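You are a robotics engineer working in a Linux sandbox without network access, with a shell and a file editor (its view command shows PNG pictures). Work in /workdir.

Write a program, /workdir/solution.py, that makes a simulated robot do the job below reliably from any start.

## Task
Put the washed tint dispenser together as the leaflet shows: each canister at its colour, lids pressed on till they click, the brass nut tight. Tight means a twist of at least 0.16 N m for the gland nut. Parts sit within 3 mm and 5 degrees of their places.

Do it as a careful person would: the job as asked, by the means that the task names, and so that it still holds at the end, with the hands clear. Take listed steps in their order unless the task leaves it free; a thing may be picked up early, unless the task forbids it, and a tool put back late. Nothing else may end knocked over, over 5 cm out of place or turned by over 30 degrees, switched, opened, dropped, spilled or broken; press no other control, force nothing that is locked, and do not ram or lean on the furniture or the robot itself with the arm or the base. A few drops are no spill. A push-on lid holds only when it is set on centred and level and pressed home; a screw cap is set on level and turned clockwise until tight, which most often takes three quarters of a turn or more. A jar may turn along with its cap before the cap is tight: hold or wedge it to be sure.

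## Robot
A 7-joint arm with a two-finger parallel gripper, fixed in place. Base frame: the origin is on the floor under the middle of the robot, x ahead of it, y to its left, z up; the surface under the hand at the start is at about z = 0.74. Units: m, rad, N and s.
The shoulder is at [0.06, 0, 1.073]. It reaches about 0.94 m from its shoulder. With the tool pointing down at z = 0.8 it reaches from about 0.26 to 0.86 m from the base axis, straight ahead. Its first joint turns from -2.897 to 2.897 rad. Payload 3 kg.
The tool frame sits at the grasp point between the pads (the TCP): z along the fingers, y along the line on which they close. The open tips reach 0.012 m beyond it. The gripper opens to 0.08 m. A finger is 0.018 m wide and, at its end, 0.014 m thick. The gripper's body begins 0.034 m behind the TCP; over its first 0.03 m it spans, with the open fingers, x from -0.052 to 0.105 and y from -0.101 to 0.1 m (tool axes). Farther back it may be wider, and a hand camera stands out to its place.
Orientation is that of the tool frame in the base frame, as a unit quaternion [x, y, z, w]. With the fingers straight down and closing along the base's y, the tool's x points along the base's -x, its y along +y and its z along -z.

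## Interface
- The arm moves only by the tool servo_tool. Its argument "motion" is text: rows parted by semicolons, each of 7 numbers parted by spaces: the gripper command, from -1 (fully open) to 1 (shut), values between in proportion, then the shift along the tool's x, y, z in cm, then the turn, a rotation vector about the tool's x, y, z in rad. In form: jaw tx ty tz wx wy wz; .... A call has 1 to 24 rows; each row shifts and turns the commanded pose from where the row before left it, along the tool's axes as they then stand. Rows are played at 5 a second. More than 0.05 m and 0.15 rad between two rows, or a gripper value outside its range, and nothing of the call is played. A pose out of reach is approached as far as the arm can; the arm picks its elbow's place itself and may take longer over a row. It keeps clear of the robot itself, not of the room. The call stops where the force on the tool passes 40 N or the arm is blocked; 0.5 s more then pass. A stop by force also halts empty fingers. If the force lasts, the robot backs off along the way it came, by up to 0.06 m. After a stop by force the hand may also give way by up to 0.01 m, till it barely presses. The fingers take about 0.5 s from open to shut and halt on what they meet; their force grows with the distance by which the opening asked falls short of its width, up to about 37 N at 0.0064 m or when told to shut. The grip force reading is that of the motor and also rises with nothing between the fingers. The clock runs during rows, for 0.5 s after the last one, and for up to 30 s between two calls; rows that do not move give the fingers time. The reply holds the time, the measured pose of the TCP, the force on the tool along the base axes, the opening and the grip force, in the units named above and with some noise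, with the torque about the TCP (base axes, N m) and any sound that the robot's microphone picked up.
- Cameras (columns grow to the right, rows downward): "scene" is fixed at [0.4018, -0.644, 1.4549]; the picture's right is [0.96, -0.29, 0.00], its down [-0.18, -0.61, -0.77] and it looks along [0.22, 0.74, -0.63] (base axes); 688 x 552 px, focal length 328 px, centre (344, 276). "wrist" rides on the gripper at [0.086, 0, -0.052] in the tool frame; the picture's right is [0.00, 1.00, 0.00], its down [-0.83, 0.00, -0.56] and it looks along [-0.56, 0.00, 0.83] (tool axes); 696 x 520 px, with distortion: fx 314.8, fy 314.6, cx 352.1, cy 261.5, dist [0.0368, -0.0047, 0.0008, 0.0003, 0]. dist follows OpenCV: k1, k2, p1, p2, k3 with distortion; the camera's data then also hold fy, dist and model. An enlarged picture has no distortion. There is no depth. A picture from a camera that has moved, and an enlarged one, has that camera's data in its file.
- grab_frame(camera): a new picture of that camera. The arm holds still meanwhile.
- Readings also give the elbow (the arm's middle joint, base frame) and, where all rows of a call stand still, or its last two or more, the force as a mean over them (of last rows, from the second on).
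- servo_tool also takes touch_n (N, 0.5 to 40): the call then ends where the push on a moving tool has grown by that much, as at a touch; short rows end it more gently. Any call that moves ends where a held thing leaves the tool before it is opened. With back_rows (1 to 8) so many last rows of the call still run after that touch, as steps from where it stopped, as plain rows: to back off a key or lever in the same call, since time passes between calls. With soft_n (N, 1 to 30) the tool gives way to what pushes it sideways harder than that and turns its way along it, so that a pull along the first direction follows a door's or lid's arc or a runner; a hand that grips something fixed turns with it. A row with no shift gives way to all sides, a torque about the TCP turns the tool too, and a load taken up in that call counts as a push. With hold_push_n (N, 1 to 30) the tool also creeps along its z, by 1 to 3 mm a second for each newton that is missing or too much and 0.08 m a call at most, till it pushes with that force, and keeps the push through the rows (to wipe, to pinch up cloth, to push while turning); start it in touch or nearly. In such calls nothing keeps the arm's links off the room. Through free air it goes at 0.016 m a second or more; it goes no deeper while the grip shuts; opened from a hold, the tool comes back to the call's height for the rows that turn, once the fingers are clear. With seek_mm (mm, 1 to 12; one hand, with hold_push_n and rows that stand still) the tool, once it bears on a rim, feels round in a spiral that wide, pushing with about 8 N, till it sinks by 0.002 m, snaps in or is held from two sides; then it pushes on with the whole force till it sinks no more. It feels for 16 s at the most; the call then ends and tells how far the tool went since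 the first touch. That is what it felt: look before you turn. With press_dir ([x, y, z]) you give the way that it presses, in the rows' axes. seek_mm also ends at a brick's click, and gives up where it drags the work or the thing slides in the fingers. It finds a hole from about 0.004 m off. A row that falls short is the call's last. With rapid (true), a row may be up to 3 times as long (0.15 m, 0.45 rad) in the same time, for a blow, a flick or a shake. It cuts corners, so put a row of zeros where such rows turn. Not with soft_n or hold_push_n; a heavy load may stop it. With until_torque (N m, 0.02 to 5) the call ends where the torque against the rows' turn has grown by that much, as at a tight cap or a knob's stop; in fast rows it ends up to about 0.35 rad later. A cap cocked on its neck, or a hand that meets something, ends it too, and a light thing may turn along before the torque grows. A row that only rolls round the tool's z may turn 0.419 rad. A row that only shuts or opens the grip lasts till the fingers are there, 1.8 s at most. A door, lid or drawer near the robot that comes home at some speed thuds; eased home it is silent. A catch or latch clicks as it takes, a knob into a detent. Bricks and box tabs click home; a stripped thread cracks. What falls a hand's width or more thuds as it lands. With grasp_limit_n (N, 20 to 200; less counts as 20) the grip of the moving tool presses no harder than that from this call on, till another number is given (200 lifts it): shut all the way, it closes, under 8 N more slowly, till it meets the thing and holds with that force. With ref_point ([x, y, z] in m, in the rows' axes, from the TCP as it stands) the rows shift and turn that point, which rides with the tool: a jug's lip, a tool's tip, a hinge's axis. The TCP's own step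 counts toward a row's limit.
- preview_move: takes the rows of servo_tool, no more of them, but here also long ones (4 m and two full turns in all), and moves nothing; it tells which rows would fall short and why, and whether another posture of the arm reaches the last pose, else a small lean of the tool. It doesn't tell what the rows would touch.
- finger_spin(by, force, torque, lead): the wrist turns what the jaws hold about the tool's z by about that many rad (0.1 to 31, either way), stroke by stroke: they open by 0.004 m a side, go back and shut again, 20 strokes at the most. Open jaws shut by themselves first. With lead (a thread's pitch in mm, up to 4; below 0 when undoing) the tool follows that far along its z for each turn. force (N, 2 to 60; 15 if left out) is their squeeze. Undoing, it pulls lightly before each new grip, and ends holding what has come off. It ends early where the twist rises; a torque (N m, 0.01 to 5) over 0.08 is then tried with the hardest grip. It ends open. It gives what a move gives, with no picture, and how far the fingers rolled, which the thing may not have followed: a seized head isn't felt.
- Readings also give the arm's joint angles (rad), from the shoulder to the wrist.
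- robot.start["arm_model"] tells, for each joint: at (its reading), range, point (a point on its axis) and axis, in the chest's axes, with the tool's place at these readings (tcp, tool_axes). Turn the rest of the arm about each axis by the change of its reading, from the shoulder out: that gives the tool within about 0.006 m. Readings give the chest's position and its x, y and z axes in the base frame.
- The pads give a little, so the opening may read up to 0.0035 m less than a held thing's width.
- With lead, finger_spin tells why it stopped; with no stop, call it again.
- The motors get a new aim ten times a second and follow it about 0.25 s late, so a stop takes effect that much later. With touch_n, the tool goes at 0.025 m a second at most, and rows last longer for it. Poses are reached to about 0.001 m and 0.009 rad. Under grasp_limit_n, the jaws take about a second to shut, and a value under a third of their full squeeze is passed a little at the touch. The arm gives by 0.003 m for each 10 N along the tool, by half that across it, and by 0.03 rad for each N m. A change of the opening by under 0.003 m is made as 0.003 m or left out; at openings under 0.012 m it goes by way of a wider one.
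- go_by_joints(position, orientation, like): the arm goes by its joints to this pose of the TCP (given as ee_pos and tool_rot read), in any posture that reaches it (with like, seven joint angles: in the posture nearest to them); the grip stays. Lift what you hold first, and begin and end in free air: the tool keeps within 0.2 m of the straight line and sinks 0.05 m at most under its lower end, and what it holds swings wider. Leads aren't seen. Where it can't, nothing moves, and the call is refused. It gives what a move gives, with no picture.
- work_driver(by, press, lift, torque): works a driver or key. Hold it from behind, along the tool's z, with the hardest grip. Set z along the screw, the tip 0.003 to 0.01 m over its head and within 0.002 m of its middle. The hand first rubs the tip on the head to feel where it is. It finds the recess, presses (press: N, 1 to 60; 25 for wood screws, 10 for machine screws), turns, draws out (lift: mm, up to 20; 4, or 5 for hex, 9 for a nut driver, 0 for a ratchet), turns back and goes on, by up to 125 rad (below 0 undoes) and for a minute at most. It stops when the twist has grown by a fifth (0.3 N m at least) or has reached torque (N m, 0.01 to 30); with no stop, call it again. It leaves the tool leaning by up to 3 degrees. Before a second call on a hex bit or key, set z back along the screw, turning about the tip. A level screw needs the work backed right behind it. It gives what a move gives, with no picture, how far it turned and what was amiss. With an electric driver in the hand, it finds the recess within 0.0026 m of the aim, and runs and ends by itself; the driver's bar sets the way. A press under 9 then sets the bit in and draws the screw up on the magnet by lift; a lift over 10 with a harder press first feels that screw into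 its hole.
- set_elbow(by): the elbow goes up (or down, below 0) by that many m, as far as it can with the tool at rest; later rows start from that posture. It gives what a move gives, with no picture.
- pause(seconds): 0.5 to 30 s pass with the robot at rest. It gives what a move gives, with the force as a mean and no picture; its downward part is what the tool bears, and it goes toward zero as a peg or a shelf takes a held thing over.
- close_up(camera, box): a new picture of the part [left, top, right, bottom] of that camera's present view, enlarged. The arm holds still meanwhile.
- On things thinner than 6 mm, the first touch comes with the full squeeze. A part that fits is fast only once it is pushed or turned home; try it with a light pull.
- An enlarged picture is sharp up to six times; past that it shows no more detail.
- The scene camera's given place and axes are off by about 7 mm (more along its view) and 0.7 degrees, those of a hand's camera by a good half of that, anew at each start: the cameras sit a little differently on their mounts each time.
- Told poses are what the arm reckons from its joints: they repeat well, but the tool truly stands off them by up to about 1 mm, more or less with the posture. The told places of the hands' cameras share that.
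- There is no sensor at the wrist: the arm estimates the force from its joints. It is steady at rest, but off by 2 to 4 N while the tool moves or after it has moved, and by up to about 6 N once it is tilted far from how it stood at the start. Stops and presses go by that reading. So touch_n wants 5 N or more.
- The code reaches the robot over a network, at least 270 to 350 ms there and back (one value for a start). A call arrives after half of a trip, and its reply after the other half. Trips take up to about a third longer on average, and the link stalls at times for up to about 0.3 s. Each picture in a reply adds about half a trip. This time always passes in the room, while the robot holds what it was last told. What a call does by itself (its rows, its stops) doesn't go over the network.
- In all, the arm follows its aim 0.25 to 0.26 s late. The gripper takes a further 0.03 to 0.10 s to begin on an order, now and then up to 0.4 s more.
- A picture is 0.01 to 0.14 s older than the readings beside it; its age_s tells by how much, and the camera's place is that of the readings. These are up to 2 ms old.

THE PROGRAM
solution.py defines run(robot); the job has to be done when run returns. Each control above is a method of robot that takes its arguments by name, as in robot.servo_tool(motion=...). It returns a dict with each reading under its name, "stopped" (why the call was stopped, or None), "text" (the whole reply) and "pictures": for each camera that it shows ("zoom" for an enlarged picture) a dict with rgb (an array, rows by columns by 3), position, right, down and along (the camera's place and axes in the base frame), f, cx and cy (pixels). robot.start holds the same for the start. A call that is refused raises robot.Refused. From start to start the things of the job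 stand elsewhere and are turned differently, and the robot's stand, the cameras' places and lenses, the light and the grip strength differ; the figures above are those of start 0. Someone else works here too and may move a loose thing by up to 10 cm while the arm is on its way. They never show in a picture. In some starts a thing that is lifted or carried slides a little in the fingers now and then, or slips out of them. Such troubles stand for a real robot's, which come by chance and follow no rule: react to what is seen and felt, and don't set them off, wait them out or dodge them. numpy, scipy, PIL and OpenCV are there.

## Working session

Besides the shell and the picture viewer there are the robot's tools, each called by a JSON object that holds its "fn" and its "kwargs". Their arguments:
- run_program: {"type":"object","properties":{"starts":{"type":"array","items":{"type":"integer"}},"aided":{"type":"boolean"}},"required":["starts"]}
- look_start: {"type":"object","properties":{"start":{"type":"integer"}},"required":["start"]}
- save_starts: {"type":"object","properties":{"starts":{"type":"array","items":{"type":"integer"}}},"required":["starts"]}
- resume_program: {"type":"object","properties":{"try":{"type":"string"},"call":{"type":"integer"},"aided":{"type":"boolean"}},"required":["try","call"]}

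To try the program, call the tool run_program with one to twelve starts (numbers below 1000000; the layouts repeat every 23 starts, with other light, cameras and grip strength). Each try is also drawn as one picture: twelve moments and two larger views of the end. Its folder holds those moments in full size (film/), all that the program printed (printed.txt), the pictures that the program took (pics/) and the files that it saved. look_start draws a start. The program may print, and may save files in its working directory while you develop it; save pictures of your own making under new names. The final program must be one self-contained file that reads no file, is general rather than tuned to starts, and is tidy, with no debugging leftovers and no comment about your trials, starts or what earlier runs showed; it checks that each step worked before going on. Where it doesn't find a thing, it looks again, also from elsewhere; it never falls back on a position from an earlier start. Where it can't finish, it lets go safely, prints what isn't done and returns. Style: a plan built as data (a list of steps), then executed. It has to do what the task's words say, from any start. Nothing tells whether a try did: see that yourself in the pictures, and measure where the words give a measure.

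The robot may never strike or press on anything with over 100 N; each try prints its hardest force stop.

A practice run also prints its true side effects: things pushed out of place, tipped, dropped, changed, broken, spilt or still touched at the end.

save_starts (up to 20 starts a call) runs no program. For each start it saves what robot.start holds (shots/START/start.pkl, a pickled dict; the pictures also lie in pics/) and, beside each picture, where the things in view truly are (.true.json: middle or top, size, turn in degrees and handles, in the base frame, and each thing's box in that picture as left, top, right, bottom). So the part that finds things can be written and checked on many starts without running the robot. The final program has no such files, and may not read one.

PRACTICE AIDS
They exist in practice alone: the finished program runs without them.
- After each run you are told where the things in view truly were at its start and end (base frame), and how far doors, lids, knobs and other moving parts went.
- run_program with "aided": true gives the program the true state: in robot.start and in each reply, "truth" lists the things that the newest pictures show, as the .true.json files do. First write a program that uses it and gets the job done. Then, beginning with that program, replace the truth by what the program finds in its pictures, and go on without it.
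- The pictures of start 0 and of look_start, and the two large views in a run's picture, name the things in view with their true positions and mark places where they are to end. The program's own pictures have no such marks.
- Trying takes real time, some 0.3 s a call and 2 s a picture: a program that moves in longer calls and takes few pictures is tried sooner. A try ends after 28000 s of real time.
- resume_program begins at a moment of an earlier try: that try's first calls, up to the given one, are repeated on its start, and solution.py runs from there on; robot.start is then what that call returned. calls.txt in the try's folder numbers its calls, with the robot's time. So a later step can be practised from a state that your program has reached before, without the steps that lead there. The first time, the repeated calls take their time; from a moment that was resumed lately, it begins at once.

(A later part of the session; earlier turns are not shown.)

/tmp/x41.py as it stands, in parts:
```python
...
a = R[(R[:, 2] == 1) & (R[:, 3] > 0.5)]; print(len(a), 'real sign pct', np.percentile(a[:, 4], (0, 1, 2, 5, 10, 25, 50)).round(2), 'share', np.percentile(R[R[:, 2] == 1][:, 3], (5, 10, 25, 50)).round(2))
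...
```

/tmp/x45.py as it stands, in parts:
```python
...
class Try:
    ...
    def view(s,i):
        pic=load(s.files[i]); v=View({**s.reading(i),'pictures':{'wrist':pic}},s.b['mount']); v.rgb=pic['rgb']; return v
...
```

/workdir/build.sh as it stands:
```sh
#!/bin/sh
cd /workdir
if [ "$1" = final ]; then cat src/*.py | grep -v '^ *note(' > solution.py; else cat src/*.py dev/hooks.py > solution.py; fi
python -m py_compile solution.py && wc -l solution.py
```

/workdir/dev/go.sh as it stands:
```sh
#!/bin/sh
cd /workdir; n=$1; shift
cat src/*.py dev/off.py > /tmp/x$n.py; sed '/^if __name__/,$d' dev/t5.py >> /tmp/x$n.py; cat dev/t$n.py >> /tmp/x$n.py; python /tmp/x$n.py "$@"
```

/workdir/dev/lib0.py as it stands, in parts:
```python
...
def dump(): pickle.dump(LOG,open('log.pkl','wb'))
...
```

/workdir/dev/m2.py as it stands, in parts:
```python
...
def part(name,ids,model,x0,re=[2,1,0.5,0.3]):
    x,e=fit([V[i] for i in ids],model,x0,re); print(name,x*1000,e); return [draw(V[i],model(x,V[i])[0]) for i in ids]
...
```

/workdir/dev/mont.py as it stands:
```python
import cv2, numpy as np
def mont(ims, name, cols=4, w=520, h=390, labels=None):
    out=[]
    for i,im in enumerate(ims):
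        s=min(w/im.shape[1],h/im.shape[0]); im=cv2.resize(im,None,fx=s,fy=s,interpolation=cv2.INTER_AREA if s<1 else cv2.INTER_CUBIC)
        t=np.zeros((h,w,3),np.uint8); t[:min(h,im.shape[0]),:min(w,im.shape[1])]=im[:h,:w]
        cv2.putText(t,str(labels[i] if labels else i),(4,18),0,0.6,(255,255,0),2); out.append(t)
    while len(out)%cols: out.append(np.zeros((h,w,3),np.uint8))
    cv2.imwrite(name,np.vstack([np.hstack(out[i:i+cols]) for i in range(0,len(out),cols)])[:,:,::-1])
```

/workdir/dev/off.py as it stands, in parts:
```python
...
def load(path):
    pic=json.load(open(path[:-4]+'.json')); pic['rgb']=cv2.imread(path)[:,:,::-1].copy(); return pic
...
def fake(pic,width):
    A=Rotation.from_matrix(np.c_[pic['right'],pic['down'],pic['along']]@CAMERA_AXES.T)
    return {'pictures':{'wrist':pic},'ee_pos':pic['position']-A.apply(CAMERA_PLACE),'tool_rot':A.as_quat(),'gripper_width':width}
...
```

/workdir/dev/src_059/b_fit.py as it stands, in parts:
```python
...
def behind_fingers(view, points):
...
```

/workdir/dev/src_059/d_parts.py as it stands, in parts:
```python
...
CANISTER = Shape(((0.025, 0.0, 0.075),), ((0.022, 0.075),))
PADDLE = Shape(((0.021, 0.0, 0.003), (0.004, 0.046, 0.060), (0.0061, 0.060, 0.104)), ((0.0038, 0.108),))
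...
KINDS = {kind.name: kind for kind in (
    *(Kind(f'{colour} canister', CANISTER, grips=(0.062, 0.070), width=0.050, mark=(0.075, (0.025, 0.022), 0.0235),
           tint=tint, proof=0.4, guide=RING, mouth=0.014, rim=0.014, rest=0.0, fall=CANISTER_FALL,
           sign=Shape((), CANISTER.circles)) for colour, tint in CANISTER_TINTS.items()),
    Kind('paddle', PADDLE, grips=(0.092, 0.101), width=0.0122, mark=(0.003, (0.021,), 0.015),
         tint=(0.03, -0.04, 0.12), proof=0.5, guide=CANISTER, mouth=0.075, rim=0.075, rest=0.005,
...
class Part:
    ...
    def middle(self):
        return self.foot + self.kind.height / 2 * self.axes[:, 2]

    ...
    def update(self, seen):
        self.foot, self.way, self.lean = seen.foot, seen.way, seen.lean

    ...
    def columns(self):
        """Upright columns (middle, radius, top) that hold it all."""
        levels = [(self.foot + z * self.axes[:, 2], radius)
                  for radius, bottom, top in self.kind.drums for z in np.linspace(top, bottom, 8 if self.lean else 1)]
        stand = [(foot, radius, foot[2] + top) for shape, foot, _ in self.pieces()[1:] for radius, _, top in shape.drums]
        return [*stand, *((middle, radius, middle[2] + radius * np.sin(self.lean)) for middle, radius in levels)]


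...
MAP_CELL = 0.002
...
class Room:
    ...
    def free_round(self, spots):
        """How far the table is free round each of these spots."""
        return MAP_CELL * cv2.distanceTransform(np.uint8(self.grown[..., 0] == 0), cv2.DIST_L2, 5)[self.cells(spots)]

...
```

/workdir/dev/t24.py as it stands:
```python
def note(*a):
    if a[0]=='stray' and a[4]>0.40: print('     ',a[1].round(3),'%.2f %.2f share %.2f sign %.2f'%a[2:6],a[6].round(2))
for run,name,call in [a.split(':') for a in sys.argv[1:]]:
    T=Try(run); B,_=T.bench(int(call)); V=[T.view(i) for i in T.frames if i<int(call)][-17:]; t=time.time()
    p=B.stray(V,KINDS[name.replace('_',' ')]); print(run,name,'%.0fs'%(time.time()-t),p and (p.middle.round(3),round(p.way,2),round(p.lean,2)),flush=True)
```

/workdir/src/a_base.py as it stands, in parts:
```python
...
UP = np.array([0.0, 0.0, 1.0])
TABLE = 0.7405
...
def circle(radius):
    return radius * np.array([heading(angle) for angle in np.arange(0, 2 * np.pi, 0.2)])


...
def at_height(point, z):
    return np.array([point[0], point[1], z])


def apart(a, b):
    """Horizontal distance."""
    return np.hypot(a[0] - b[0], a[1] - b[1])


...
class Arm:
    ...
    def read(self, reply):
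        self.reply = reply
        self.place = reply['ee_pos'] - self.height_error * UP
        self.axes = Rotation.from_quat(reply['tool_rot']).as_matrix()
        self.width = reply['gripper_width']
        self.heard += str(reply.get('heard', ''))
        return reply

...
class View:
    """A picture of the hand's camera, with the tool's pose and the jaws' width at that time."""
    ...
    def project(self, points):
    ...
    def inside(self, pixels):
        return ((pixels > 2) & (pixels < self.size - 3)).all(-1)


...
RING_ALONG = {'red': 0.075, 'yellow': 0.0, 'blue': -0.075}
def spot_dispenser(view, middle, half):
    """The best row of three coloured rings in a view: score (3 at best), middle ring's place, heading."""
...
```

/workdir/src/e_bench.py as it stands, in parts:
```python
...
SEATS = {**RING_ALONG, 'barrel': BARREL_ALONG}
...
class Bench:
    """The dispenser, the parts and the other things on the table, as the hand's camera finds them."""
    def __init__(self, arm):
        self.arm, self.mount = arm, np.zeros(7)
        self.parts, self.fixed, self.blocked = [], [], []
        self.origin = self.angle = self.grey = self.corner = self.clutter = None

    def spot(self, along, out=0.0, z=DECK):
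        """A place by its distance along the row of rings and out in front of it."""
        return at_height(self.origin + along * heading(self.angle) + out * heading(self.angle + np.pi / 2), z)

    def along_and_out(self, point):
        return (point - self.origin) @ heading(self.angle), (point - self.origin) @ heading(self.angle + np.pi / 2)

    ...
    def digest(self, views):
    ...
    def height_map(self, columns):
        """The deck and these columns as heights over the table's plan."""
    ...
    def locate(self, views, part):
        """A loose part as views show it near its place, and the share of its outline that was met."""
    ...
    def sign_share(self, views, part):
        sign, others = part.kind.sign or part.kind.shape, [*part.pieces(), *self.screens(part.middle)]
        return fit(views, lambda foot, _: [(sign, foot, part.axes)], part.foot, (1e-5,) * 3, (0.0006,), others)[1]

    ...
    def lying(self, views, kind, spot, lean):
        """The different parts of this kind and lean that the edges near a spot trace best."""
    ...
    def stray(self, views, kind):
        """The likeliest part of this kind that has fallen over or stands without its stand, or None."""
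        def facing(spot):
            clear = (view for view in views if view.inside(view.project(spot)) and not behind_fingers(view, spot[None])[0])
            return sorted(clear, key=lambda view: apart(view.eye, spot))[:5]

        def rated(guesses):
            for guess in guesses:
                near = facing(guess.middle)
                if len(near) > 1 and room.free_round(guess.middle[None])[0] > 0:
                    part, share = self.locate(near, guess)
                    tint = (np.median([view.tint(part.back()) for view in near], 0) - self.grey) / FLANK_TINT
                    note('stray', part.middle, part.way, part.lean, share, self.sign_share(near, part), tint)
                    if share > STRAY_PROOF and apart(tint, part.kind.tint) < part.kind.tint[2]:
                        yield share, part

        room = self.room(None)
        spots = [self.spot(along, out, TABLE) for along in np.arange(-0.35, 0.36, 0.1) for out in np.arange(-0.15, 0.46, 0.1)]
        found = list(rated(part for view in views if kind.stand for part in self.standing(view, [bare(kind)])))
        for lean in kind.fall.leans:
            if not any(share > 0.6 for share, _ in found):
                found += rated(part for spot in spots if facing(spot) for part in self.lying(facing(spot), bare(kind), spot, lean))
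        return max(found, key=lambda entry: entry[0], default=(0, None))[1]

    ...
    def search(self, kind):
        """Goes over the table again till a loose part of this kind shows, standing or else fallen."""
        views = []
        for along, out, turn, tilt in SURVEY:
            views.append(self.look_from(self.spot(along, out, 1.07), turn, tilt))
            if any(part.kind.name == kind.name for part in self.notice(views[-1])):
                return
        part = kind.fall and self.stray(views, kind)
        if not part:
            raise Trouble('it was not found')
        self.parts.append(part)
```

```bash
cd /workdir; cat >> dev/off.py <<'EOF'
def all_views(run):
    d=glob.glob(f'/workdir/runs/{run}')[0]
    fs=sorted(glob.glob(d+'/pics/*_wrist.png'),key=lambda f:int(os.path.basename(f).split('_')[0]))
    calls=[0]+[int(l.split()[0]) for l in open(d+'/calls.txt') if 'grab_frame' in l]
    return fs,calls
def mk(f,mount,width=0.08):
    pic=load(f); v=View(fake(pic,width),mount); v.rgb=pic['rgb']; v.name=os.path.basename(f); return v
def surveyed(run):
    import pickle
    fs,calls=all_views(run); p='/tmp/bench_'+run+'.pkl'
    B=Bench(None)
    if os.path.exists(p):
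        d=pickle.load(open(p,'rb')); parts=d.pop('parts'); B.__dict__.update(d); B.parts=[Part(KINDS[n],f) for n,f in parts]; return B,fs,calls
    V=[mk(f,np.zeros(7)) for f in fs[1:23]]
    _,c,_=spot_dispenser(mk(fs[0],np.zeros(7)),(0.55,0.1),0.6); _,B.origin,B.angle=spot_dispenser(V[0],c,0.2)
    B.digest(V); d=dict(B.__dict__); d['parts']=[(p.kind.name,p.foot) for p in B.parts]; pickle.dump(d,open(p,'wb'))
    return B,fs,calls
EOF
cat > dev/t46.py <<'EOF'
def note(*a): pass
B,fs,calls=surveyed('059_start57')
print(len(fs),len(calls),B.origin,B.angle,B.mount)
for p in B.parts: print(p.kind.name,p.foot,np.round(B.along_and_out(p.foot),3))
for f,c in list(zip(fs,calls))[60:150]:
    j=json.load(open(f[:-4]+'.json')); print(c,os.path.basename(f),np.round(j['position'],2),end=' | ')
EOF
sh dev/go.sh 46
```

```text
249 249 [0.6218 0.4608 0.7855] 2.3552589621218405 [ 0.0014  0.0005 -0.0014 -0.0098  0.0076  0.0054 -0.0003]
nut [0.4754 0.2331 0.7405] [-0.058  0.264]
paddle [0.664  0.0521 0.7405] [-0.319  0.259]
paddle [0.6092 0.1605 0.7405] [-0.204  0.221]
paddle [0.5953 0.3074 0.7405] [-0.09   0.127]
plunger [0.8239 0.2502 0.7455] [-0.292  0.006]
lid [0.4196 0.3468 0.7405] [0.062 0.224]
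blue canister [0.4457 0.4545 0.7405] [0.12  0.129]
red canister [0.3832 0.6145 0.7405] [0.277 0.06 ]
yellow canister [0.5118 0.7231 0.7405] [ 0.263 -0.107]
lid [0.4093 0.5236 0.7405] [0.195 0.106]
lid [0.3145 0.5646 0.7405] [0.291 0.144]
287 327_wrist.png [0.55 0.04 1.11] | 291 331_wrist.png [0.59 0.   1.  ] | 295 335_wrist.png [0.59 0.   0.93] | 301 341_wrist.png [0.59 0.   1.06] | 305 346_wrist.png [0.59 0.38 1.04] | 308 349_wrist.png [0.59 0.38 1.01] | 318 359_wrist.png [0.59 0.38 0.98] | 323 365_wrist.png [0.54 0.08 1.14] | 326 368_wrist.png [0.41 0.19 1.14] | 330 372_wrist.png [0.3  0.29 1.14] | 333 375_wrist.png [0.2  0.41 1.14] | 336 378_wrist.png [0.28 0.58 1.13] | 339 382_wrist.png [0.34 0.5  1.13] | 342 385_wrist.png [0.41 0.43 1.13] | 345 388_wrist.png [0.48 0.36 1.13] | 348 391_wrist.png [0.55 0.3  1.13] | 351 394_wrist.png [0.62 0.23 1.13] | 354 397_wrist.png [0.69 0.16 1.13] | 359 402_wrist.png [0.89 0.3  1.15] | 363 407_wrist.png [0.8  0.4  1.15] | 366 410_wrist.png [0.7  0.51 1.15] | 369 413_wrist.png [0.6  0.61 1.15] | 372 416_wrist.png [0.5  0.7  1.15] | 375 419_wrist.png [0.4  0.8  1.15] | 381 426_wrist.png [0.47 0.2  1.11] | 386 431_wrist.png [0.57 0.25 1.05] | 391 436_wrist.png [0.57 0.25 0.91] | 403 449_wrist.png [0.46 0.21 1.11] | 406 452_wrist.png [0.54 0.08 1.14] | 409 455_wrist.png [0.41 0.19 1.14] | 412 458_wrist.png [0.3  0.3  1.14] | 416 462_wrist.png [0.2  0.41 1.14] | 420 467_wrist.png [0.28 0.58 1.13] | 423 470_wrist.png [0.34 0.5  1.13] | 426 473_wrist.png [0.41 0.43 1.13] | 429 476_wrist.png [0.48 0.37 1.13] | 432 479_wrist.png [0.55 0.3  1.13] | 435 482_wrist.png [0.62 0.23 1.13] | 438 485_wrist.png [0.69 0.16 1.13] | 443 490_wrist.png [0.89 0.3  1.15] | 446 494_wrist.png [0.8  0.4  1.15] | 449 497_wrist.png [0.7  0.5  1.15] | 453 501_wrist.png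 [0.6  0.61 1.15] | 456 504_wrist.png [0.5  0.7  1.15] | 459 507_wrist.png [0.4  0.8  1.15] | 468 517_wrist.png [0.3  0.58 1.11] | 473 522_wrist.png [0.53 0.08 1.14] | 476 525_wrist.png [0.41 0.19 1.14] | 479 528_wrist.png [0.3  0.3  1.14] | 483 532_wrist.png [0.2  0.41 1.14] | 487 537_wrist.png [0.28 0.58 1.13] | 490 540_wrist.png [0.34 0.5  1.13] | 493 543_wrist.png [0.41 0.43 1.13] | 496 546_wrist.png [0.48 0.37 1.13] | 499 549_wrist.png [0.55 0.3  1.13] | 502 552_wrist.png [0.62 0.23 1.13] | 505 555_wrist.png [0.69 0.16 1.13] | 510 560_wrist.png [0.89 0.3  1.15] | 513 563_wrist.png [0.8  0.4  1.15] | 516 566_wrist.png [0.7  0.51 1.15] | 520 571_wrist.png [0.6  0.61 1.15] | 523 574_wrist.png [0.5  0.7  1.15] | 526 577_wrist.png [0.4  0.8  1.15] | 535 587_wrist.png [0.3  0.58 1.11] | 540 592_wrist.png [0.53 0.08 1.14] | 543 595_wrist.png [0.41 0.19 1.14] | 547 599_wrist.png [0.3  0.29 1.14] | 550 602_wrist.png [0.2  0.41 1.14] | 553 605_wrist.png [0.28 0.58 1.13] | 556 608_wrist.png [0.34 0.5  1.13] | 559 611_wrist.png [0.41 0.43 1.13] | 562 614_wrist.png [0.48 0.37 1.13] | 565 618_wrist.png [0.55 0.3  1.13] | 568 621_wrist.png [0.62 0.23 1.13] | 571 624_wrist.png [0.69 0.17 1.13] | 576 629_wrist.png [0.89 0.3  1.15] | 580 633_wrist.png [0.8  0.4  1.15] | 583 636_wrist.png [0.7  0.51 1.15] | 586 639_wrist.png [0.6  0.61 1.15] | 589 642_wrist.png [0.5  0.7  1.15] | 592 645_wrist.png [0.4  0.8  1.15] | 600 654_wrist.png [0.3  0.58 1.11] | 605 659_wrist.png [0.53 0.08 1.14] | 608 662_wrist.png [0.41 0.19 1.14] | 611 665_wrist.png [0.3  0.29 1.14] | 614 668_wrist.png [0.2  0.41 1.14] | 617 671_wrist.png [0.28 0.58 1.13] | 620 674_wrist.png [0.34 0.5  1.13] | 623 677_wrist.png [0.41 0.43 1.13] | 626 680_wrist.png [0.48 0.37 1.13] | 
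```

```bash
cd /workdir; python - <<'EOF'
import cv2,numpy as np
d='runs/059_start57/pics/'
ims=[cv2.imread(d+f'{n}_wrist.png') for n in (426,436,449,455,476,517)]
cv2.imwrite('/tmp/a.png',np.vstack([np.hstack(ims[:3]),np.hstack(ims[3:])]))
EOF
cat > dev/t47.py <<'EOF'
def note(*a):
    if a[0]=='stray' and a[4]>0.36: print('     ',a[1].round(3),'%.2f %.2f share %.2f sign %.2f'%a[2:6],a[6].round(2))
B,fs,calls=surveyed('059_start57')
B.parts=[p for p in B.parts if p.kind.shape not in (CANISTER,PADDLE)]
for c in RING_ALONG: B.parts.append(Part(KINDS[c+' canister'],B.spot(SEATS[c]),c))
for c in ('red','yellow'): B.parts.append(Part(KINDS['paddle'],B.spot(SEATS[c])+0.005*UP,c))
V=[mk(f,B.mount) for f,c in zip(fs,calls) if 406<=c<=459]; print(len(V))
t=time.time(); p=B.stray(V,KINDS['paddle']); print('%.0fs'%(time.time()-t),p and (p.middle.round(3),round(p.way,2),round(p.lean,2)))
EOF
sh dev/go.sh 47
```

```text
17
      [0.677 0.505 0.758] 3.95 1.66 share 0.46 sign 0.09 [ 0.12 -0.15]
211s None
```

View /tmp/a.png

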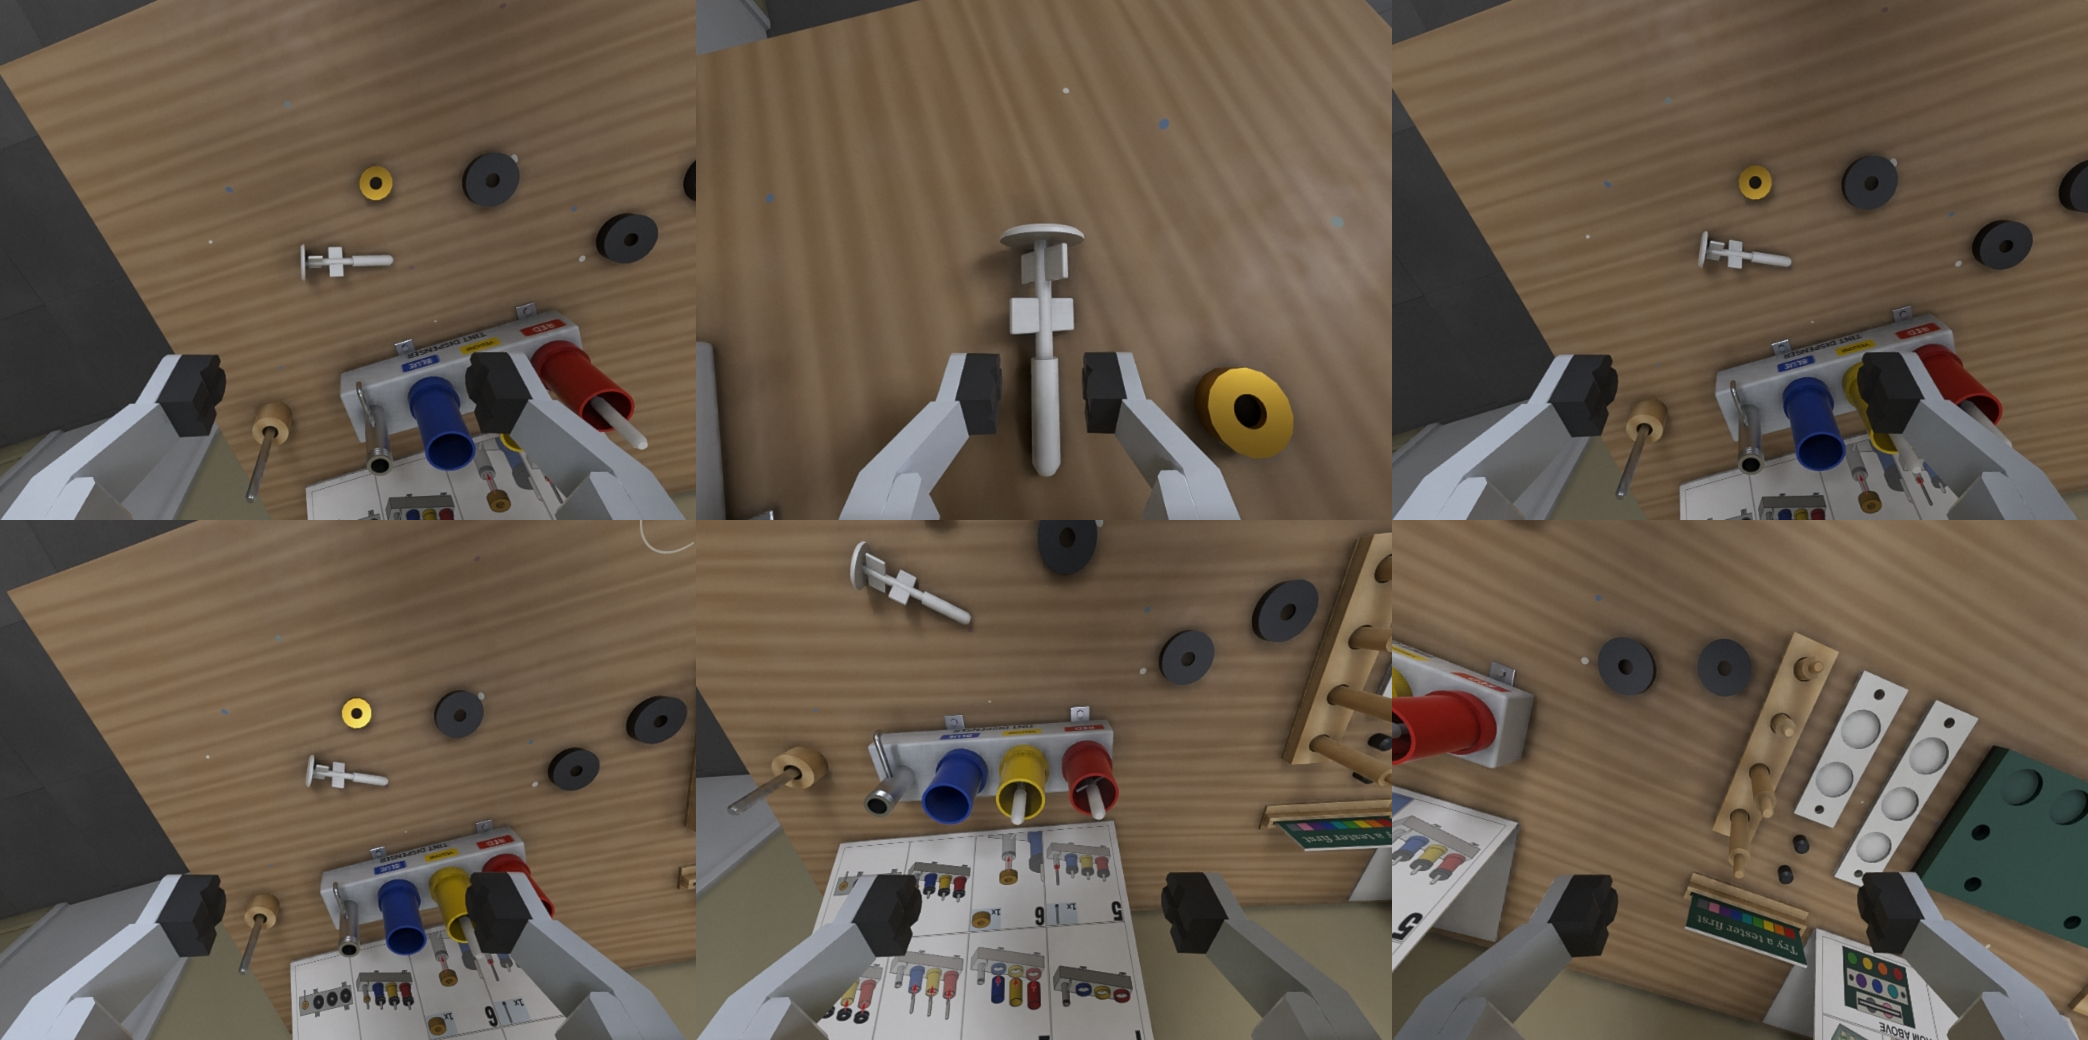

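```bash
cd /workdir; cat > dev/t48.py <<'EOF'
def note(*a): pass
B,fs,calls=surveyed('059_start57')
B.parts=[p for p in B.parts if p.kind.shape not in (CANISTER,PADDLE)]
for c in RING_ALONG: B.parts.append(Part(KINDS[c+' canister'],B.spot(SEATS[c]),c))
for c in ('red','yellow'): B.parts.append(Part(KINDS['paddle'],B.spot(SEATS[c])+0.005*UP,c))
views=[mk(f,B.mount) for f,c in zip(fs,calls) if 406<=c<=459]
def facing(spot):
    clear = (view for view in views if view.inside(view.project(spot)) and not behind_fingers(view, spot[None])[0])
    return sorted(clear, key=lambda view: apart(view.eye, spot))[:5]
room=B.room(None)
for al,out in ((-0.15,0.15),(-0.05,0.15),(-0.15,0.25),(-0.05,0.25)):
  spot=B.spot(al,out,TABLE)
  for g in B.lying(facing(spot),KINDS['paddle'],spot,1.72):
    p,sh=B.locate(facing(g.middle),g)
    print(al,out,g.middle.round(3),round(g.way,2),'free',room.free_round(g.middle[None]),'->',p.middle.round(3),round(p.way,2),round(p.lean,2),round(sh,2))
H=np.maximum(B.clutter,B.height_map([c for p in B.parts for c in p.columns()]))
im=cv2.applyColorMap(np.uint8(((H-TABLE).clip(0,0.2)/0.2)*255),cv2.COLORMAP_JET); im[H==0]=0
im[(B.clutter>0)&(B.clutter<TABLE+0.03)]=(255,255,255)
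c=np.int32((np.array([0.56,0.27])-B.corner)/MAP_CELL); cv2.circle(im,(int(c[1]),int(c[0])),3,(255,0,255),1)
cv2.imwrite('/tmp/a.png',cv2.resize(im[::-1,::-1],None,fx=1.6,fy=1.6,interpolation=cv2.INTER_NEAREST))
EOF
sh dev/go.sh 48
```

```text
-0.15 0.15 [0.655 0.291 0.754] 4.01 free [0.0312] -> [0.654 0.295 0.748] 3.93 1.86 0.24
-0.05 0.15 [0.584 0.361 0.754] 4.01 free [0.056] -> [0.584 0.361 0.755] 4.05 1.71 0.23
-0.05 0.15 [0.5   0.268 0.754] 3.49 free [0.0256] -> [0.501 0.268 0.755] 3.45 1.7 0.16
-0.05 0.15 [0.56  0.268 0.754] 2.01 free [0.0735] -> [0.56  0.267 0.755] 2.01 1.75 0.25
```

View /tmp/a.png

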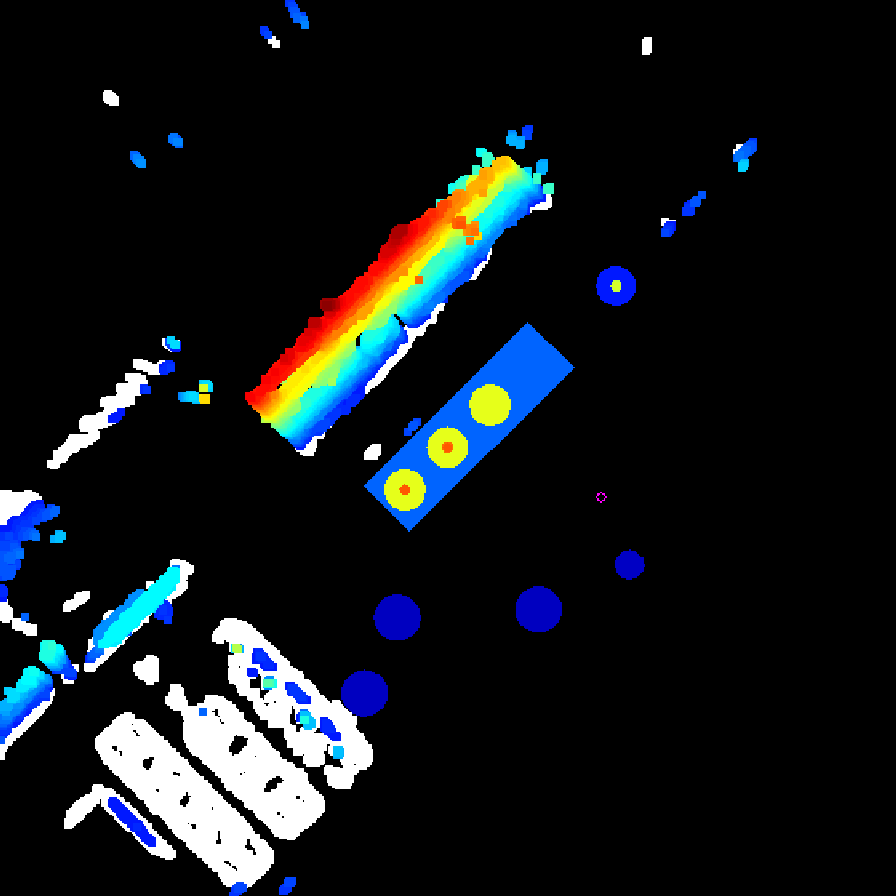

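```bash
cd /workdir; cat > dev/t49.py <<'EOF'
def note(*a): pass
B,fs,calls=surveyed('059_start57')
B.parts=[p for p in B.parts if p.kind.shape not in (CANISTER,PADDLE)]
spot=np.array([0.56,0.27,TABLE]); ims=[]
for f,c in zip(fs,calls):
    if not 320<c<560: continue
    v=mk(f,B.mount)
    if not v.inside(v.project(spot)) or behind_fingers(v,spot[None])[0] or apart(v.eye,spot)>0.25: continue
    r=[B.locate([v],g) for g in B.lying([v],KINDS['paddle'],spot,1.72)]
    if r:
        p,sh=max(r,key=lambda e:e[1]); print(c,v.name,p.middle.round(3),round(p.way,2),round(p.lean,2),round(sh,2), 'sign %.2f'%B.sign_share([v],p))
EOF
sh dev/go.sh 49
```

```text
323 365_wrist.png [0.569 0.245 0.753] 2.0 1.71 0.58 sign 0.65
326 368_wrist.png [0.57  0.245 0.753] 2.0 1.73 0.68 sign 0.69
342 385_wrist.png [0.569 0.244 0.755] 1.99 1.7 0.72 sign 0.69
345 388_wrist.png [0.57  0.244 0.751] 2.0 1.73 0.64 sign 0.56
348 391_wrist.png [0.577 0.248 0.753] 2.2 1.73 0.37 sign 0.36
351 394_wrist.png [0.57  0.244 0.753] 2.0 1.74 0.59 sign 0.71
381 426_wrist.png [0.576 0.249 0.753] 2.17 1.74 0.35 sign 0.33
386 431_wrist.png [0.57  0.244 0.753] 2.0 1.75 0.62 sign 0.73
391 436_wrist.png [0.546 0.297 0.752] 5.11 1.76 0.47 sign 0.57
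403 449_wrist.png [0.554 0.264 0.753] 1.84 1.73 0.61 sign 0.65
406 452_wrist.png [0.554 0.265 0.753] 1.85 1.72 0.6 sign 0.77
409 455_wrist.png [0.554 0.264 0.753] 1.84 1.72 0.64 sign 0.66
426 473_wrist.png [0.553 0.264 0.754] 1.85 1.7 0.68 sign 0.71
429 476_wrist.png [0.554 0.263 0.751] 1.84 1.72 0.67 sign 0.67
432 479_wrist.png [0.554 0.264 0.753] 1.86 1.71 0.54 sign 0.73
435 482_wrist.png [0.554 0.264 0.753] 1.85 1.73 0.63 sign 0.69
473 522_wrist.png [0.553 0.266 0.752] 1.84 1.76 0.67 sign 0.76
476 525_wrist.png [0.554 0.264 0.753] 1.85 1.72 0.63 sign 0.62
493 543_wrist.png [0.553 0.264 0.755] 1.85 1.7 0.71 sign 0.70
496 546_wrist.png [0.554 0.263 0.751] 1.85 1.72 0.69 sign 0.64
499 549_wrist.png [0.554 0.264 0.753] 1.86 1.71 0.52 sign 0.74
502 552_wrist.png [0.554 0.264 0.753] 1.85 1.73 0.62 sign 0.70
540 592_wrist.png [0.554 0.265 0.752] 1.84 1.76 0.66 sign 0.77
543 595_wrist.png [0.554 0.264 0.754] 1.84 1.72 0.63 sign 0.62
559 611_wrist.png [0.553 0.264 0.755] 1.85 1.7 0.69 sign 0.69
```

```bash
cd /workdir; python - <<'EOF'
import re
p='src/e_bench.py'; s=open(p).read()
def rep(a,b):
    global s
    assert s.count(a)==1,a
    s=s.replace(a,b)
rep("self.parts, self.fixed, self.blocked = [], [], []","self.parts, self.fixed, self.blocked, self.suspected = [], [], [], []")
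rep("""                        yield share, part
""","""                        yield share - 0.1 * sum(apart(part.middle, spot) < 0.02 for spot in self.suspected), part
""")
rep("""        spots = [self.spot(along, out, TABLE) for along in np.arange(-0.35, 0.36, 0.1) for out in np.arange(-0.15, 0.46, 0.1)]
""","""        spots = [at_height(self.origin[:2] + shift, TABLE) for shift in product(np.arange(-7, 8) * 0.09, repeat=2)]
        spots = [spot for spot in spots if np.abs(np.subtract(self.along_and_out(spot), (0, 0.15))).max() < 0.42 and facing(spot)]
""")
rep("for spot in spots if facing(spot) for part","for spot in spots for part")
rep("""        self.parts.append(part)
""" if s.count("        self.parts.append(part)\n")==1 else "XX","""        self.parts.append(part)
        self.suspected.append(part.middle)
""")
rep('''"""The likeliest part of this kind that has fallen over or stands without its stand, or None."""''','''"""The likeliest part of this kind that has fallen over or lost its stand, or None. Places tried before count for less."""''')
open(p,'w').write(s)
EOF
tail -5 src/e_bench.py; sed -i 's/B.__dict__.update(d); B.parts/B.__dict__.update(d); B.suspected=[]; B.parts/' dev/off.py; sh dev/go.sh 47; grep -l "not found\|slipped" runs/0[45]*/printed.txt | wc -l; for f in $(grep -l "'stray'\|^stray\| stray " runs/0[45]*/log.txt 2>/dev/null); do echo $f $(grep -c stray $f); done
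```

```text
        part = kind.fall and self.stray(views, kind)
        if not part:
            raise Trouble('it was not found')
        self.parts.append(part)
        self.suspected.append(part.middle)
17
      [0.554 0.264 0.753] 1.85 1.72 share 0.59 sign 0.65 [ 0.02 -0.02]
      [0.661 0.516 0.754] 3.95 1.67 share 0.38 sign 0.14 [ 0.11 -0.21]
      [0.554 0.264 0.753] 1.85 1.72 share 0.58 sign 0.64 [ 0.02 -0.02]
      [0.651 0.53  0.76 ] 3.96 1.65 share 0.36 sign 0.17 [ 0.11 -0.13]
267s (array([0.554, 0.264, 0.753]), np.float64(1.85), np.float64(1.72))
28
runs/040_start23/log.txt 16
runs/041_start17/log.txt 287
runs/042_start26/log.txt 241
runs/042_start33/log.txt 24
runs/043_start26/log.txt 31
runs/043_start36/log.txt 90
runs/046_start12/log.txt 136
runs/047_start42/log.txt 273
runs/048_start42/log.txt 22
runs/049_start22/log.txt 116
runs/049_start36/log.txt 660
runs/049_start42/log.txt 22
runs/055_start42/log.txt 141
runs/057_start26/log.txt 44
runs/057_start36/log.txt 31
```

```bash
cd /workdir; python - <<'EOF'
p='src/e_bench.py'; s=open(p).read()
a="np.abs(np.subtract(self.along_and_out(spot), (0, 0.15))).max() < 0.42 and facing(spot)]"
assert a in s
s=s.replace(a,"all(abs(np.subtract(self.along_and_out(spot), (0, 0.15))) < (0.42, 0.37)) and facing(spot)]")
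open(p,'w').write(s)
EOF
for r in 040_start23 041_start17 042_start33 043_start36 046_start12 047_start42 049_start22 049_start36 055_start42 057_start26 057_start36; do echo $r $(ls runs/$r/pics 2>/dev/null| wc -l) $(ls runs/$r/log.pkl) "|" $(head -2 runs/$r/printed.txt | cut -c1-60) "|" $(grep stray runs/$r/log.txt | cut -d' ' -f1-2 | uniq | head -4); done; df -h /workdir | tail -1; cat dev/hooks.py
```

```text
040_start23 0 runs/040_start23/log.pkl | yellow canister (yellow seat): there is no room to take it yellow canister (yellow seat): there is no room to take it | 54 stray
041_start17 0 runs/041_start17/log.pkl | yellow canister (yellow seat): it slipped out of the fingers | 54 stray 166 stray 251 stray 329 stray
042_start33 0 runs/042_start33/log.pkl | yellow canister (yellow seat): it slipped out of the fingers | 188 stray
043_start36 0 runs/043_start36/log.pkl | red canister (red seat): it slipped out of the fingers red canister (red seat): it slipped out of the fingers | 151 stray 231 stray 333 stray
046_start12 0 runs/046_start12/log.pkl | | 331 stray
047_start42 0 runs/047_start42/log.pkl | blue canister (blue seat): it is no longer where it was blue canister (blue seat): it slipped out of the fingers | 263 stray 376 stray 463 stray 531 stray
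049_start22 0 runs/049_start22/log.pkl | red canister (red seat): it slipped out of the fingers red canister (red seat): it slipped out of the fingers | 149 stray 236 stray
049_start36 0 runs/049_start36/log.pkl | yellow canister (yellow seat): it slipped out of the fingers yellow canister (yellow seat): it was not found | 191 stray 253 stray 315 stray 377 stray
055_start42 122 runs/055_start42/log.pkl | yellow canister (yellow seat): it slipped out of the fingers yellow canister (yellow seat): it slipped out of the fingers | 87 stray 176 stray
057_start26 152 runs/057_start26/log.pkl | yellow canister (yellow seat): it slipped out of the fingers yellow canister (yellow seat): it slipped out of the fingers | 197 stray
057_start36 326 runs/057_start36/log.pkl | blue canister (blue seat): it slipped out of the fingers plunger (barrel seat): it slipped out of the fingers | 264 stray
/dev/vda        252G  2.7G   79G   4% /


import pickle, traceback
LOG = open('log.txt', 'w'); REPLIES = []; STATE = []
def fmt(v):
    if isinstance(v, Hold): return '<%.1f %.1f %.1f t%.3f>' % (*(1000 * v.offset), v.tilt)
    if isinstance(v, np.ndarray): return '[' + ' '.join('%.1f' % (1000 * x) for x in v) + ']'
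    if isinstance(v, (float, np.floating)): return '%.3f' % v if abs(v) > 0.1 else '%.4f' % v
    return str(v)[:110]
def note(*a): LOG.write('%d ' % len(REPLIES) + ' '.join(fmt(v) for v in a) + '\n'); LOG.flush()
class Spy:
    def __init__(s, robot): s.r = robot; s.start = robot.start; s.Refused = robot.Refused
    def __getattr__(s, name):
        def call(**kw):
            rep = getattr(s.r, name)(**kw)
            REPLIES.append((name, kw, {k: v for k, v in rep.items() if k not in ('pictures', 'text')}))
            if rep.get('heard'): note('HEARD', rep['heard'])
            return rep
        return call
def wrap(action):
    def inner(job, step):
        STATE.append((len(REPLIES), action.__name__, step.part, step.seat, pickle.dumps(dict(
            parts=[(p.kind.name, p.foot, p.seat) for p in job.bench.parts], poses=[(p.way, p.lean, p.kind is BARE_PLUNGER) for p in job.bench.parts], target=job.target, grip=job.grip and {**job.grip.__dict__, 'goal': job.grip.goal and (job.grip.goal.foot, job.grip.goal.seat)},
            hold=job.hold and (job.hold.offset, job.hold.tilt), part=job.part and job.part.foot))))
        if action.__name__ == 'find': note('=====', step.part, step.seat)
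        JOB[:] = [job]
        out = action(job, step)
        if action.__name__ == 'find':
            g = job.grip; note('grip', job.part.foot, 'cost %.2f h%.3f o%.3f t%.1f' % (g.cost, g.height, g.opening, g.tilt), 'turn %.1f %.1f' % (g.yaw - azimuth(job.part.foot), g.goal_yaw - azimuth(job.bench.spot(SEATS[step.seat]))))
        return out
    inner.__name__ = action.__name__
    return inner
JOB = []; WRAPPED = {}
for st in PLAN:
    for a in st.actions: WRAPPED.setdefault(a, wrap(a))
PLAN = [replace(st, actions=tuple(WRAPPED[a] for a in st.actions)) for st in PLAN]
MOVE_ASIDE = tuple(WRAPPED.get(a, a) for a in MOVE_ASIDE)
for a, w in WRAPPED.items(): setattr(Job, a.__name__, w)
_run = run
def run(robot):
    try: _run(Spy(robot))
    except Exception: print(traceback.format_exc()[-900:])
    finally:
        b = JOB[0].bench if JOB else None
        pickle.dump(dict(model=robot.start.get('arm_model'), replies=REPLIES, state=STATE, bench=b and dict(origin=b.origin, angle=b.angle, mount=b.mount, grey=b.grey, corner=b.corner, fixed=b.fixed, clutter=b.clutter.astype(np.float16))), open('log.pkl', 'wb'))
```

```bash
cd /workdir; (sh dev/go.sh 24 055_start42:yellow_canister:87 055_start42:yellow_canister:176 > /tmp/o1.txt 2>&1 &) ; cp dev/t24.py dev/t50.py; timeout 560 sh dev/go.sh 50 057_start36:plunger:264 057_start26:yellow_canister:197 | awk '!s[$0]++' | cut -c1-110 | tail -30; cat /tmp/o1.txt | awk '!s[$0]++' | tail -20
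```

```text
      [ 0.368 -0.105  0.747] 3.02 1.61 share 0.42 sign 0.42 [ 0.02 -0.02]
      [ 0.368 -0.105  0.747] 3.02 1.60 share 0.41 sign 0.41 [ 0.02 -0.02]
      [0.544 0.027 0.744] -0.00 1.64 share 0.41 sign 0.40 [ 0.03 -0.07]
057_start36 plunger 388s None
      [ 0.511 -0.074  0.765] 5.50 1.56 share 0.46 sign 0.00 [ 0.03 -0.03]
      [0.511 0.787 0.765] 1.44 1.55 share 0.78 sign 1.00 [ 0.12 -1.14]
      [0.511 0.787 0.765] 4.57 1.58 share 0.74 sign 0.79 [ 0.12 -1.13]
      [0.511 0.787 0.765] 1.44 1.55 share 0.79 sign 1.00 [ 0.12 -1.14]
      [0.511 0.787 0.765] 4.57 1.58 share 0.75 sign 0.79 [ 0.12 -1.13]
057_start26 yellow_canister 46s (array([0.511, 0.787, 0.765]), np.float64(1.44), np.float64(1.55))
      [ 0.294 -0.174  0.766] 5.28 1.55 share 0.40 sign 1.00 [ 0.14 -0.18]
      [ 0.347 -0.436  0.765] -0.01 1.57 share 0.44 sign 0.67 [ 0.14 -0.19]
      [ 0.337 -0.22   0.765] 0.56 1.58 share 0.69 sign 0.69 [ 0.1  -1.14]
      [ 0.337 -0.22   0.765] 3.70 1.56 share 0.69 sign 0.00 [ 0.1  -1.14]
055_start42 yellow_canister 149s (array([ 0.337, -0.22 ,  0.765]), np.float64(3.7), np.float64(1.56))
      [ 0.347 -0.436  0.765] -0.01 1.58 share 0.41 sign 0.61 [ 0.14 -0.2 ]
      [ 0.444 -0.166  0.765] 0.56 1.56 share 0.69 sign 0.71 [ 0.12 -1.06]
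      [ 0.444 -0.166  0.765] 3.70 1.57 share 0.70 sign 0.71 [ 0.12 -1.05]
      [ 0.444 -0.166  0.765] 0.56 1.56 share 0.69 sign 0.70 [ 0.12 -1.06]
      [ 0.444 -0.166  0.765] 3.70 1.57 share 0.70 sign 0.72 [ 0.12 -1.05]
055_start42 yellow_canister 156s (array([ 0.444, -0.166,  0.765]), np.float64(3.7), np.float64(1.57))
```

```bash
cd /workdir; cat runs/057_start36/printed.txt | uniq -c; grep -n "stray\|TROUBLE\|=====\|move " runs/057_start36/log.txt | cut -c1-150 | awk '/stray/{ if ($6+0>0.45 || $8+0>0.45) print; next} {print}' | head -60
```

```text
      1 blue canister (blue seat): it slipped out of the fingers
      1 plunger (barrel seat): it slipped out of the fingers
      2 nut (barrel seat): it is no longer where it was
      8 nut (barrel seat): there is no room to take it
      1 Stopped: it failed again and again. Not done: nut (barrel seat).
47:73 ===== red canister red
65:113 ===== yellow canister yellow
80:150 ===== blue canister blue
89:165 TROUBLE it slipped out of the fingers [760.2 74.3 976.1]
90:172 ===== blue canister blue
94:264 stray [196.1 -160.3 762.5] 1.690 1.626 0.361 0.492 [47.6 -46.2]
95:264 stray [197.6 -160.2 766.2] 4.771 1.508 0.392 0.0000 [58.7 -84.1]
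96:264 stray [260.2 -158.1 764.7] 1.468 1.575 0.201 0.229 [91.8 -115.2]
97:264 stray [282.7 -114.6 765.4] 2.968 1.565 0.214 0.0115 [128.6 -194.5]
98:264 stray [259.7 -158.7 765.5] 4.627 1.603 0.243 0.0000 [98.5 -129.1]
99:264 stray [283.3 -113.3 764.1] 6.161 1.618 0.234 0.283 [126.7 -195.0]
100:264 stray [284.3 -42.0 768.4] 3.094 1.557 0.178 0.0368 [149.9 -209.4]
101:264 stray [192.0 -84.5 764.4] 4.933 1.573 0.373 0.503 [20.6 -20.3]
102:264 stray [263.7 -17.9 766.5] 1.331 1.546 0.167 0.198 [140.7 -206.6]
104:264 stray [283.6 -67.6 764.7] 1.469 1.600 0.206 0.304 [141.1 -204.6]
105:264 stray [260.0 -15.6 766.9] 1.208 1.543 0.221 0.337 [136.1 -204.3]
106:264 stray [238.9 246.3 761.6] 4.702 1.605 0.285 0.358 [121.8 -166.4]
107:264 stray [543.8 -161.0 766.0] 1.311 1.638 0.313 0.433 [13.6 -12.8]
108:264 stray [687.6 130.2 765.1] 4.916 1.582 0.270 0.246 [-79.6 479.2]
109:264 stray [687.5 129.8 765.0] 1.766 1.565 0.298 0.365 [-120.2 470.4]
110:264 stray [686.6 109.1 765.2] 0.503 1.573 0.159 0.165 [-119.2 194.6]
111:264 stray [728.8 -12.1 766.3] 3.004 1.552 0.260 0.511 [127.2 -178.2]
112:264 stray [734.2 -34.3 764.3] 3.001 1.596 0.193 0.314 [130.1 -180.9]
113:264 stray [734.3 -6.3 762.6] 3.133 1.692 0.277 0.667 [125.3 -172.1]
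115:264 stray [717.0 59.0 763.0] 1.845 1.575 0.266 0.402 [132.4 -179.7]
116:264 stray [698.8 132.4 763.1] 4.992 1.589 0.720 0.697 [-210.8 431.1]
117:264 stray [698.9 132.2 763.6] 1.850 1.563 0.708 0.812 [-210.9 432.7]
118:264 stray [762.3 141.6 758.8] 3.408 1.711 0.408 0.727 [120.8 -162.5]
119:264 stray [706.7 152.7 766.5] 3.435 1.571 0.308 0.549 [-105.9 445.9]
121:264 stray [782.7 240.0 763.8] 3.126 1.612 0.237 0.222 [117.3 -163.3]
123:264 stray [958.9 -180.7 760.6] 1.564 1.653 0.316 0.461 [136.6 -184.0]
126:273 move blue canister [699.7 132.9 761.6] 8.141 1.537 0.331 0.0000 0.0000 0.0130
132:301 move blue canister [588.0 333.7 761.1] 1.054 1.604 0.190 0 -0.700 0.0620
153:369 ===== paddle red
166:410 ===== paddle yellow
179:446 ===== paddle blue
192:484 ===== lid red
208:541 ===== lid yellow
224:602 ===== lid blue
240:662 ===== plunger barrel
245:677 TROUBLE it slipped out of the fingers [436.4 159.6 928.4]
246:684 ===== plunger barrel
259:727 ===== nut barrel
263:741 TROUBLE it is no longer where it was [476.1 86.2 779.9]
264:748 ===== nut barrel
265:751 move nut [403.7 52.4 747.5] 0.0000 0.0000 inf 0.0000 0.0000 0.0000
266:751 move nut [475.6 86.6 747.5] 0.0000 0.0000 0.178 0 -0.300 0.0165
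268:755 TROUBLE it is no longer where it was [475.3 86.5 949.5]
269:761 ===== nut barrel
270:764 move nut [403.5 52.2 747.5] 0.0000 0.0000 inf 0.0000 0.0000 0.0000
271:764 TROUBLE there is no room to take it [359.3 45.7 1029.7]
272:770 ===== nut barrel
273:773 move nut [403.5 52.5 747.5] 0.0000 0.0000 inf 0.0000 0.0000 0.0000
274:773 TROUBLE there is no room to take it [359.2 45.7 1029.5]
275:779 ===== nut barrel
276:782 move nut [403.3 52.2 747.5] 0.0000 0.0000 inf 0.0000 0.0000 0.0000
277:782 TROUBLE there is no room to take it [359.0 45.2 1028.9]
278:788 ===== nut barrel
279:791 move nut [403.3 52.1 747.5] 0.0000 0.0000 inf 0.0000 0.0000 0.0000
280:791 TROUBLE there is no room to take it [359.1 46.0 1028.9]
```

```bash
cd /workdir; ./build.sh; cp -r src dev/src_060
```

```text
1544 solution.py
```

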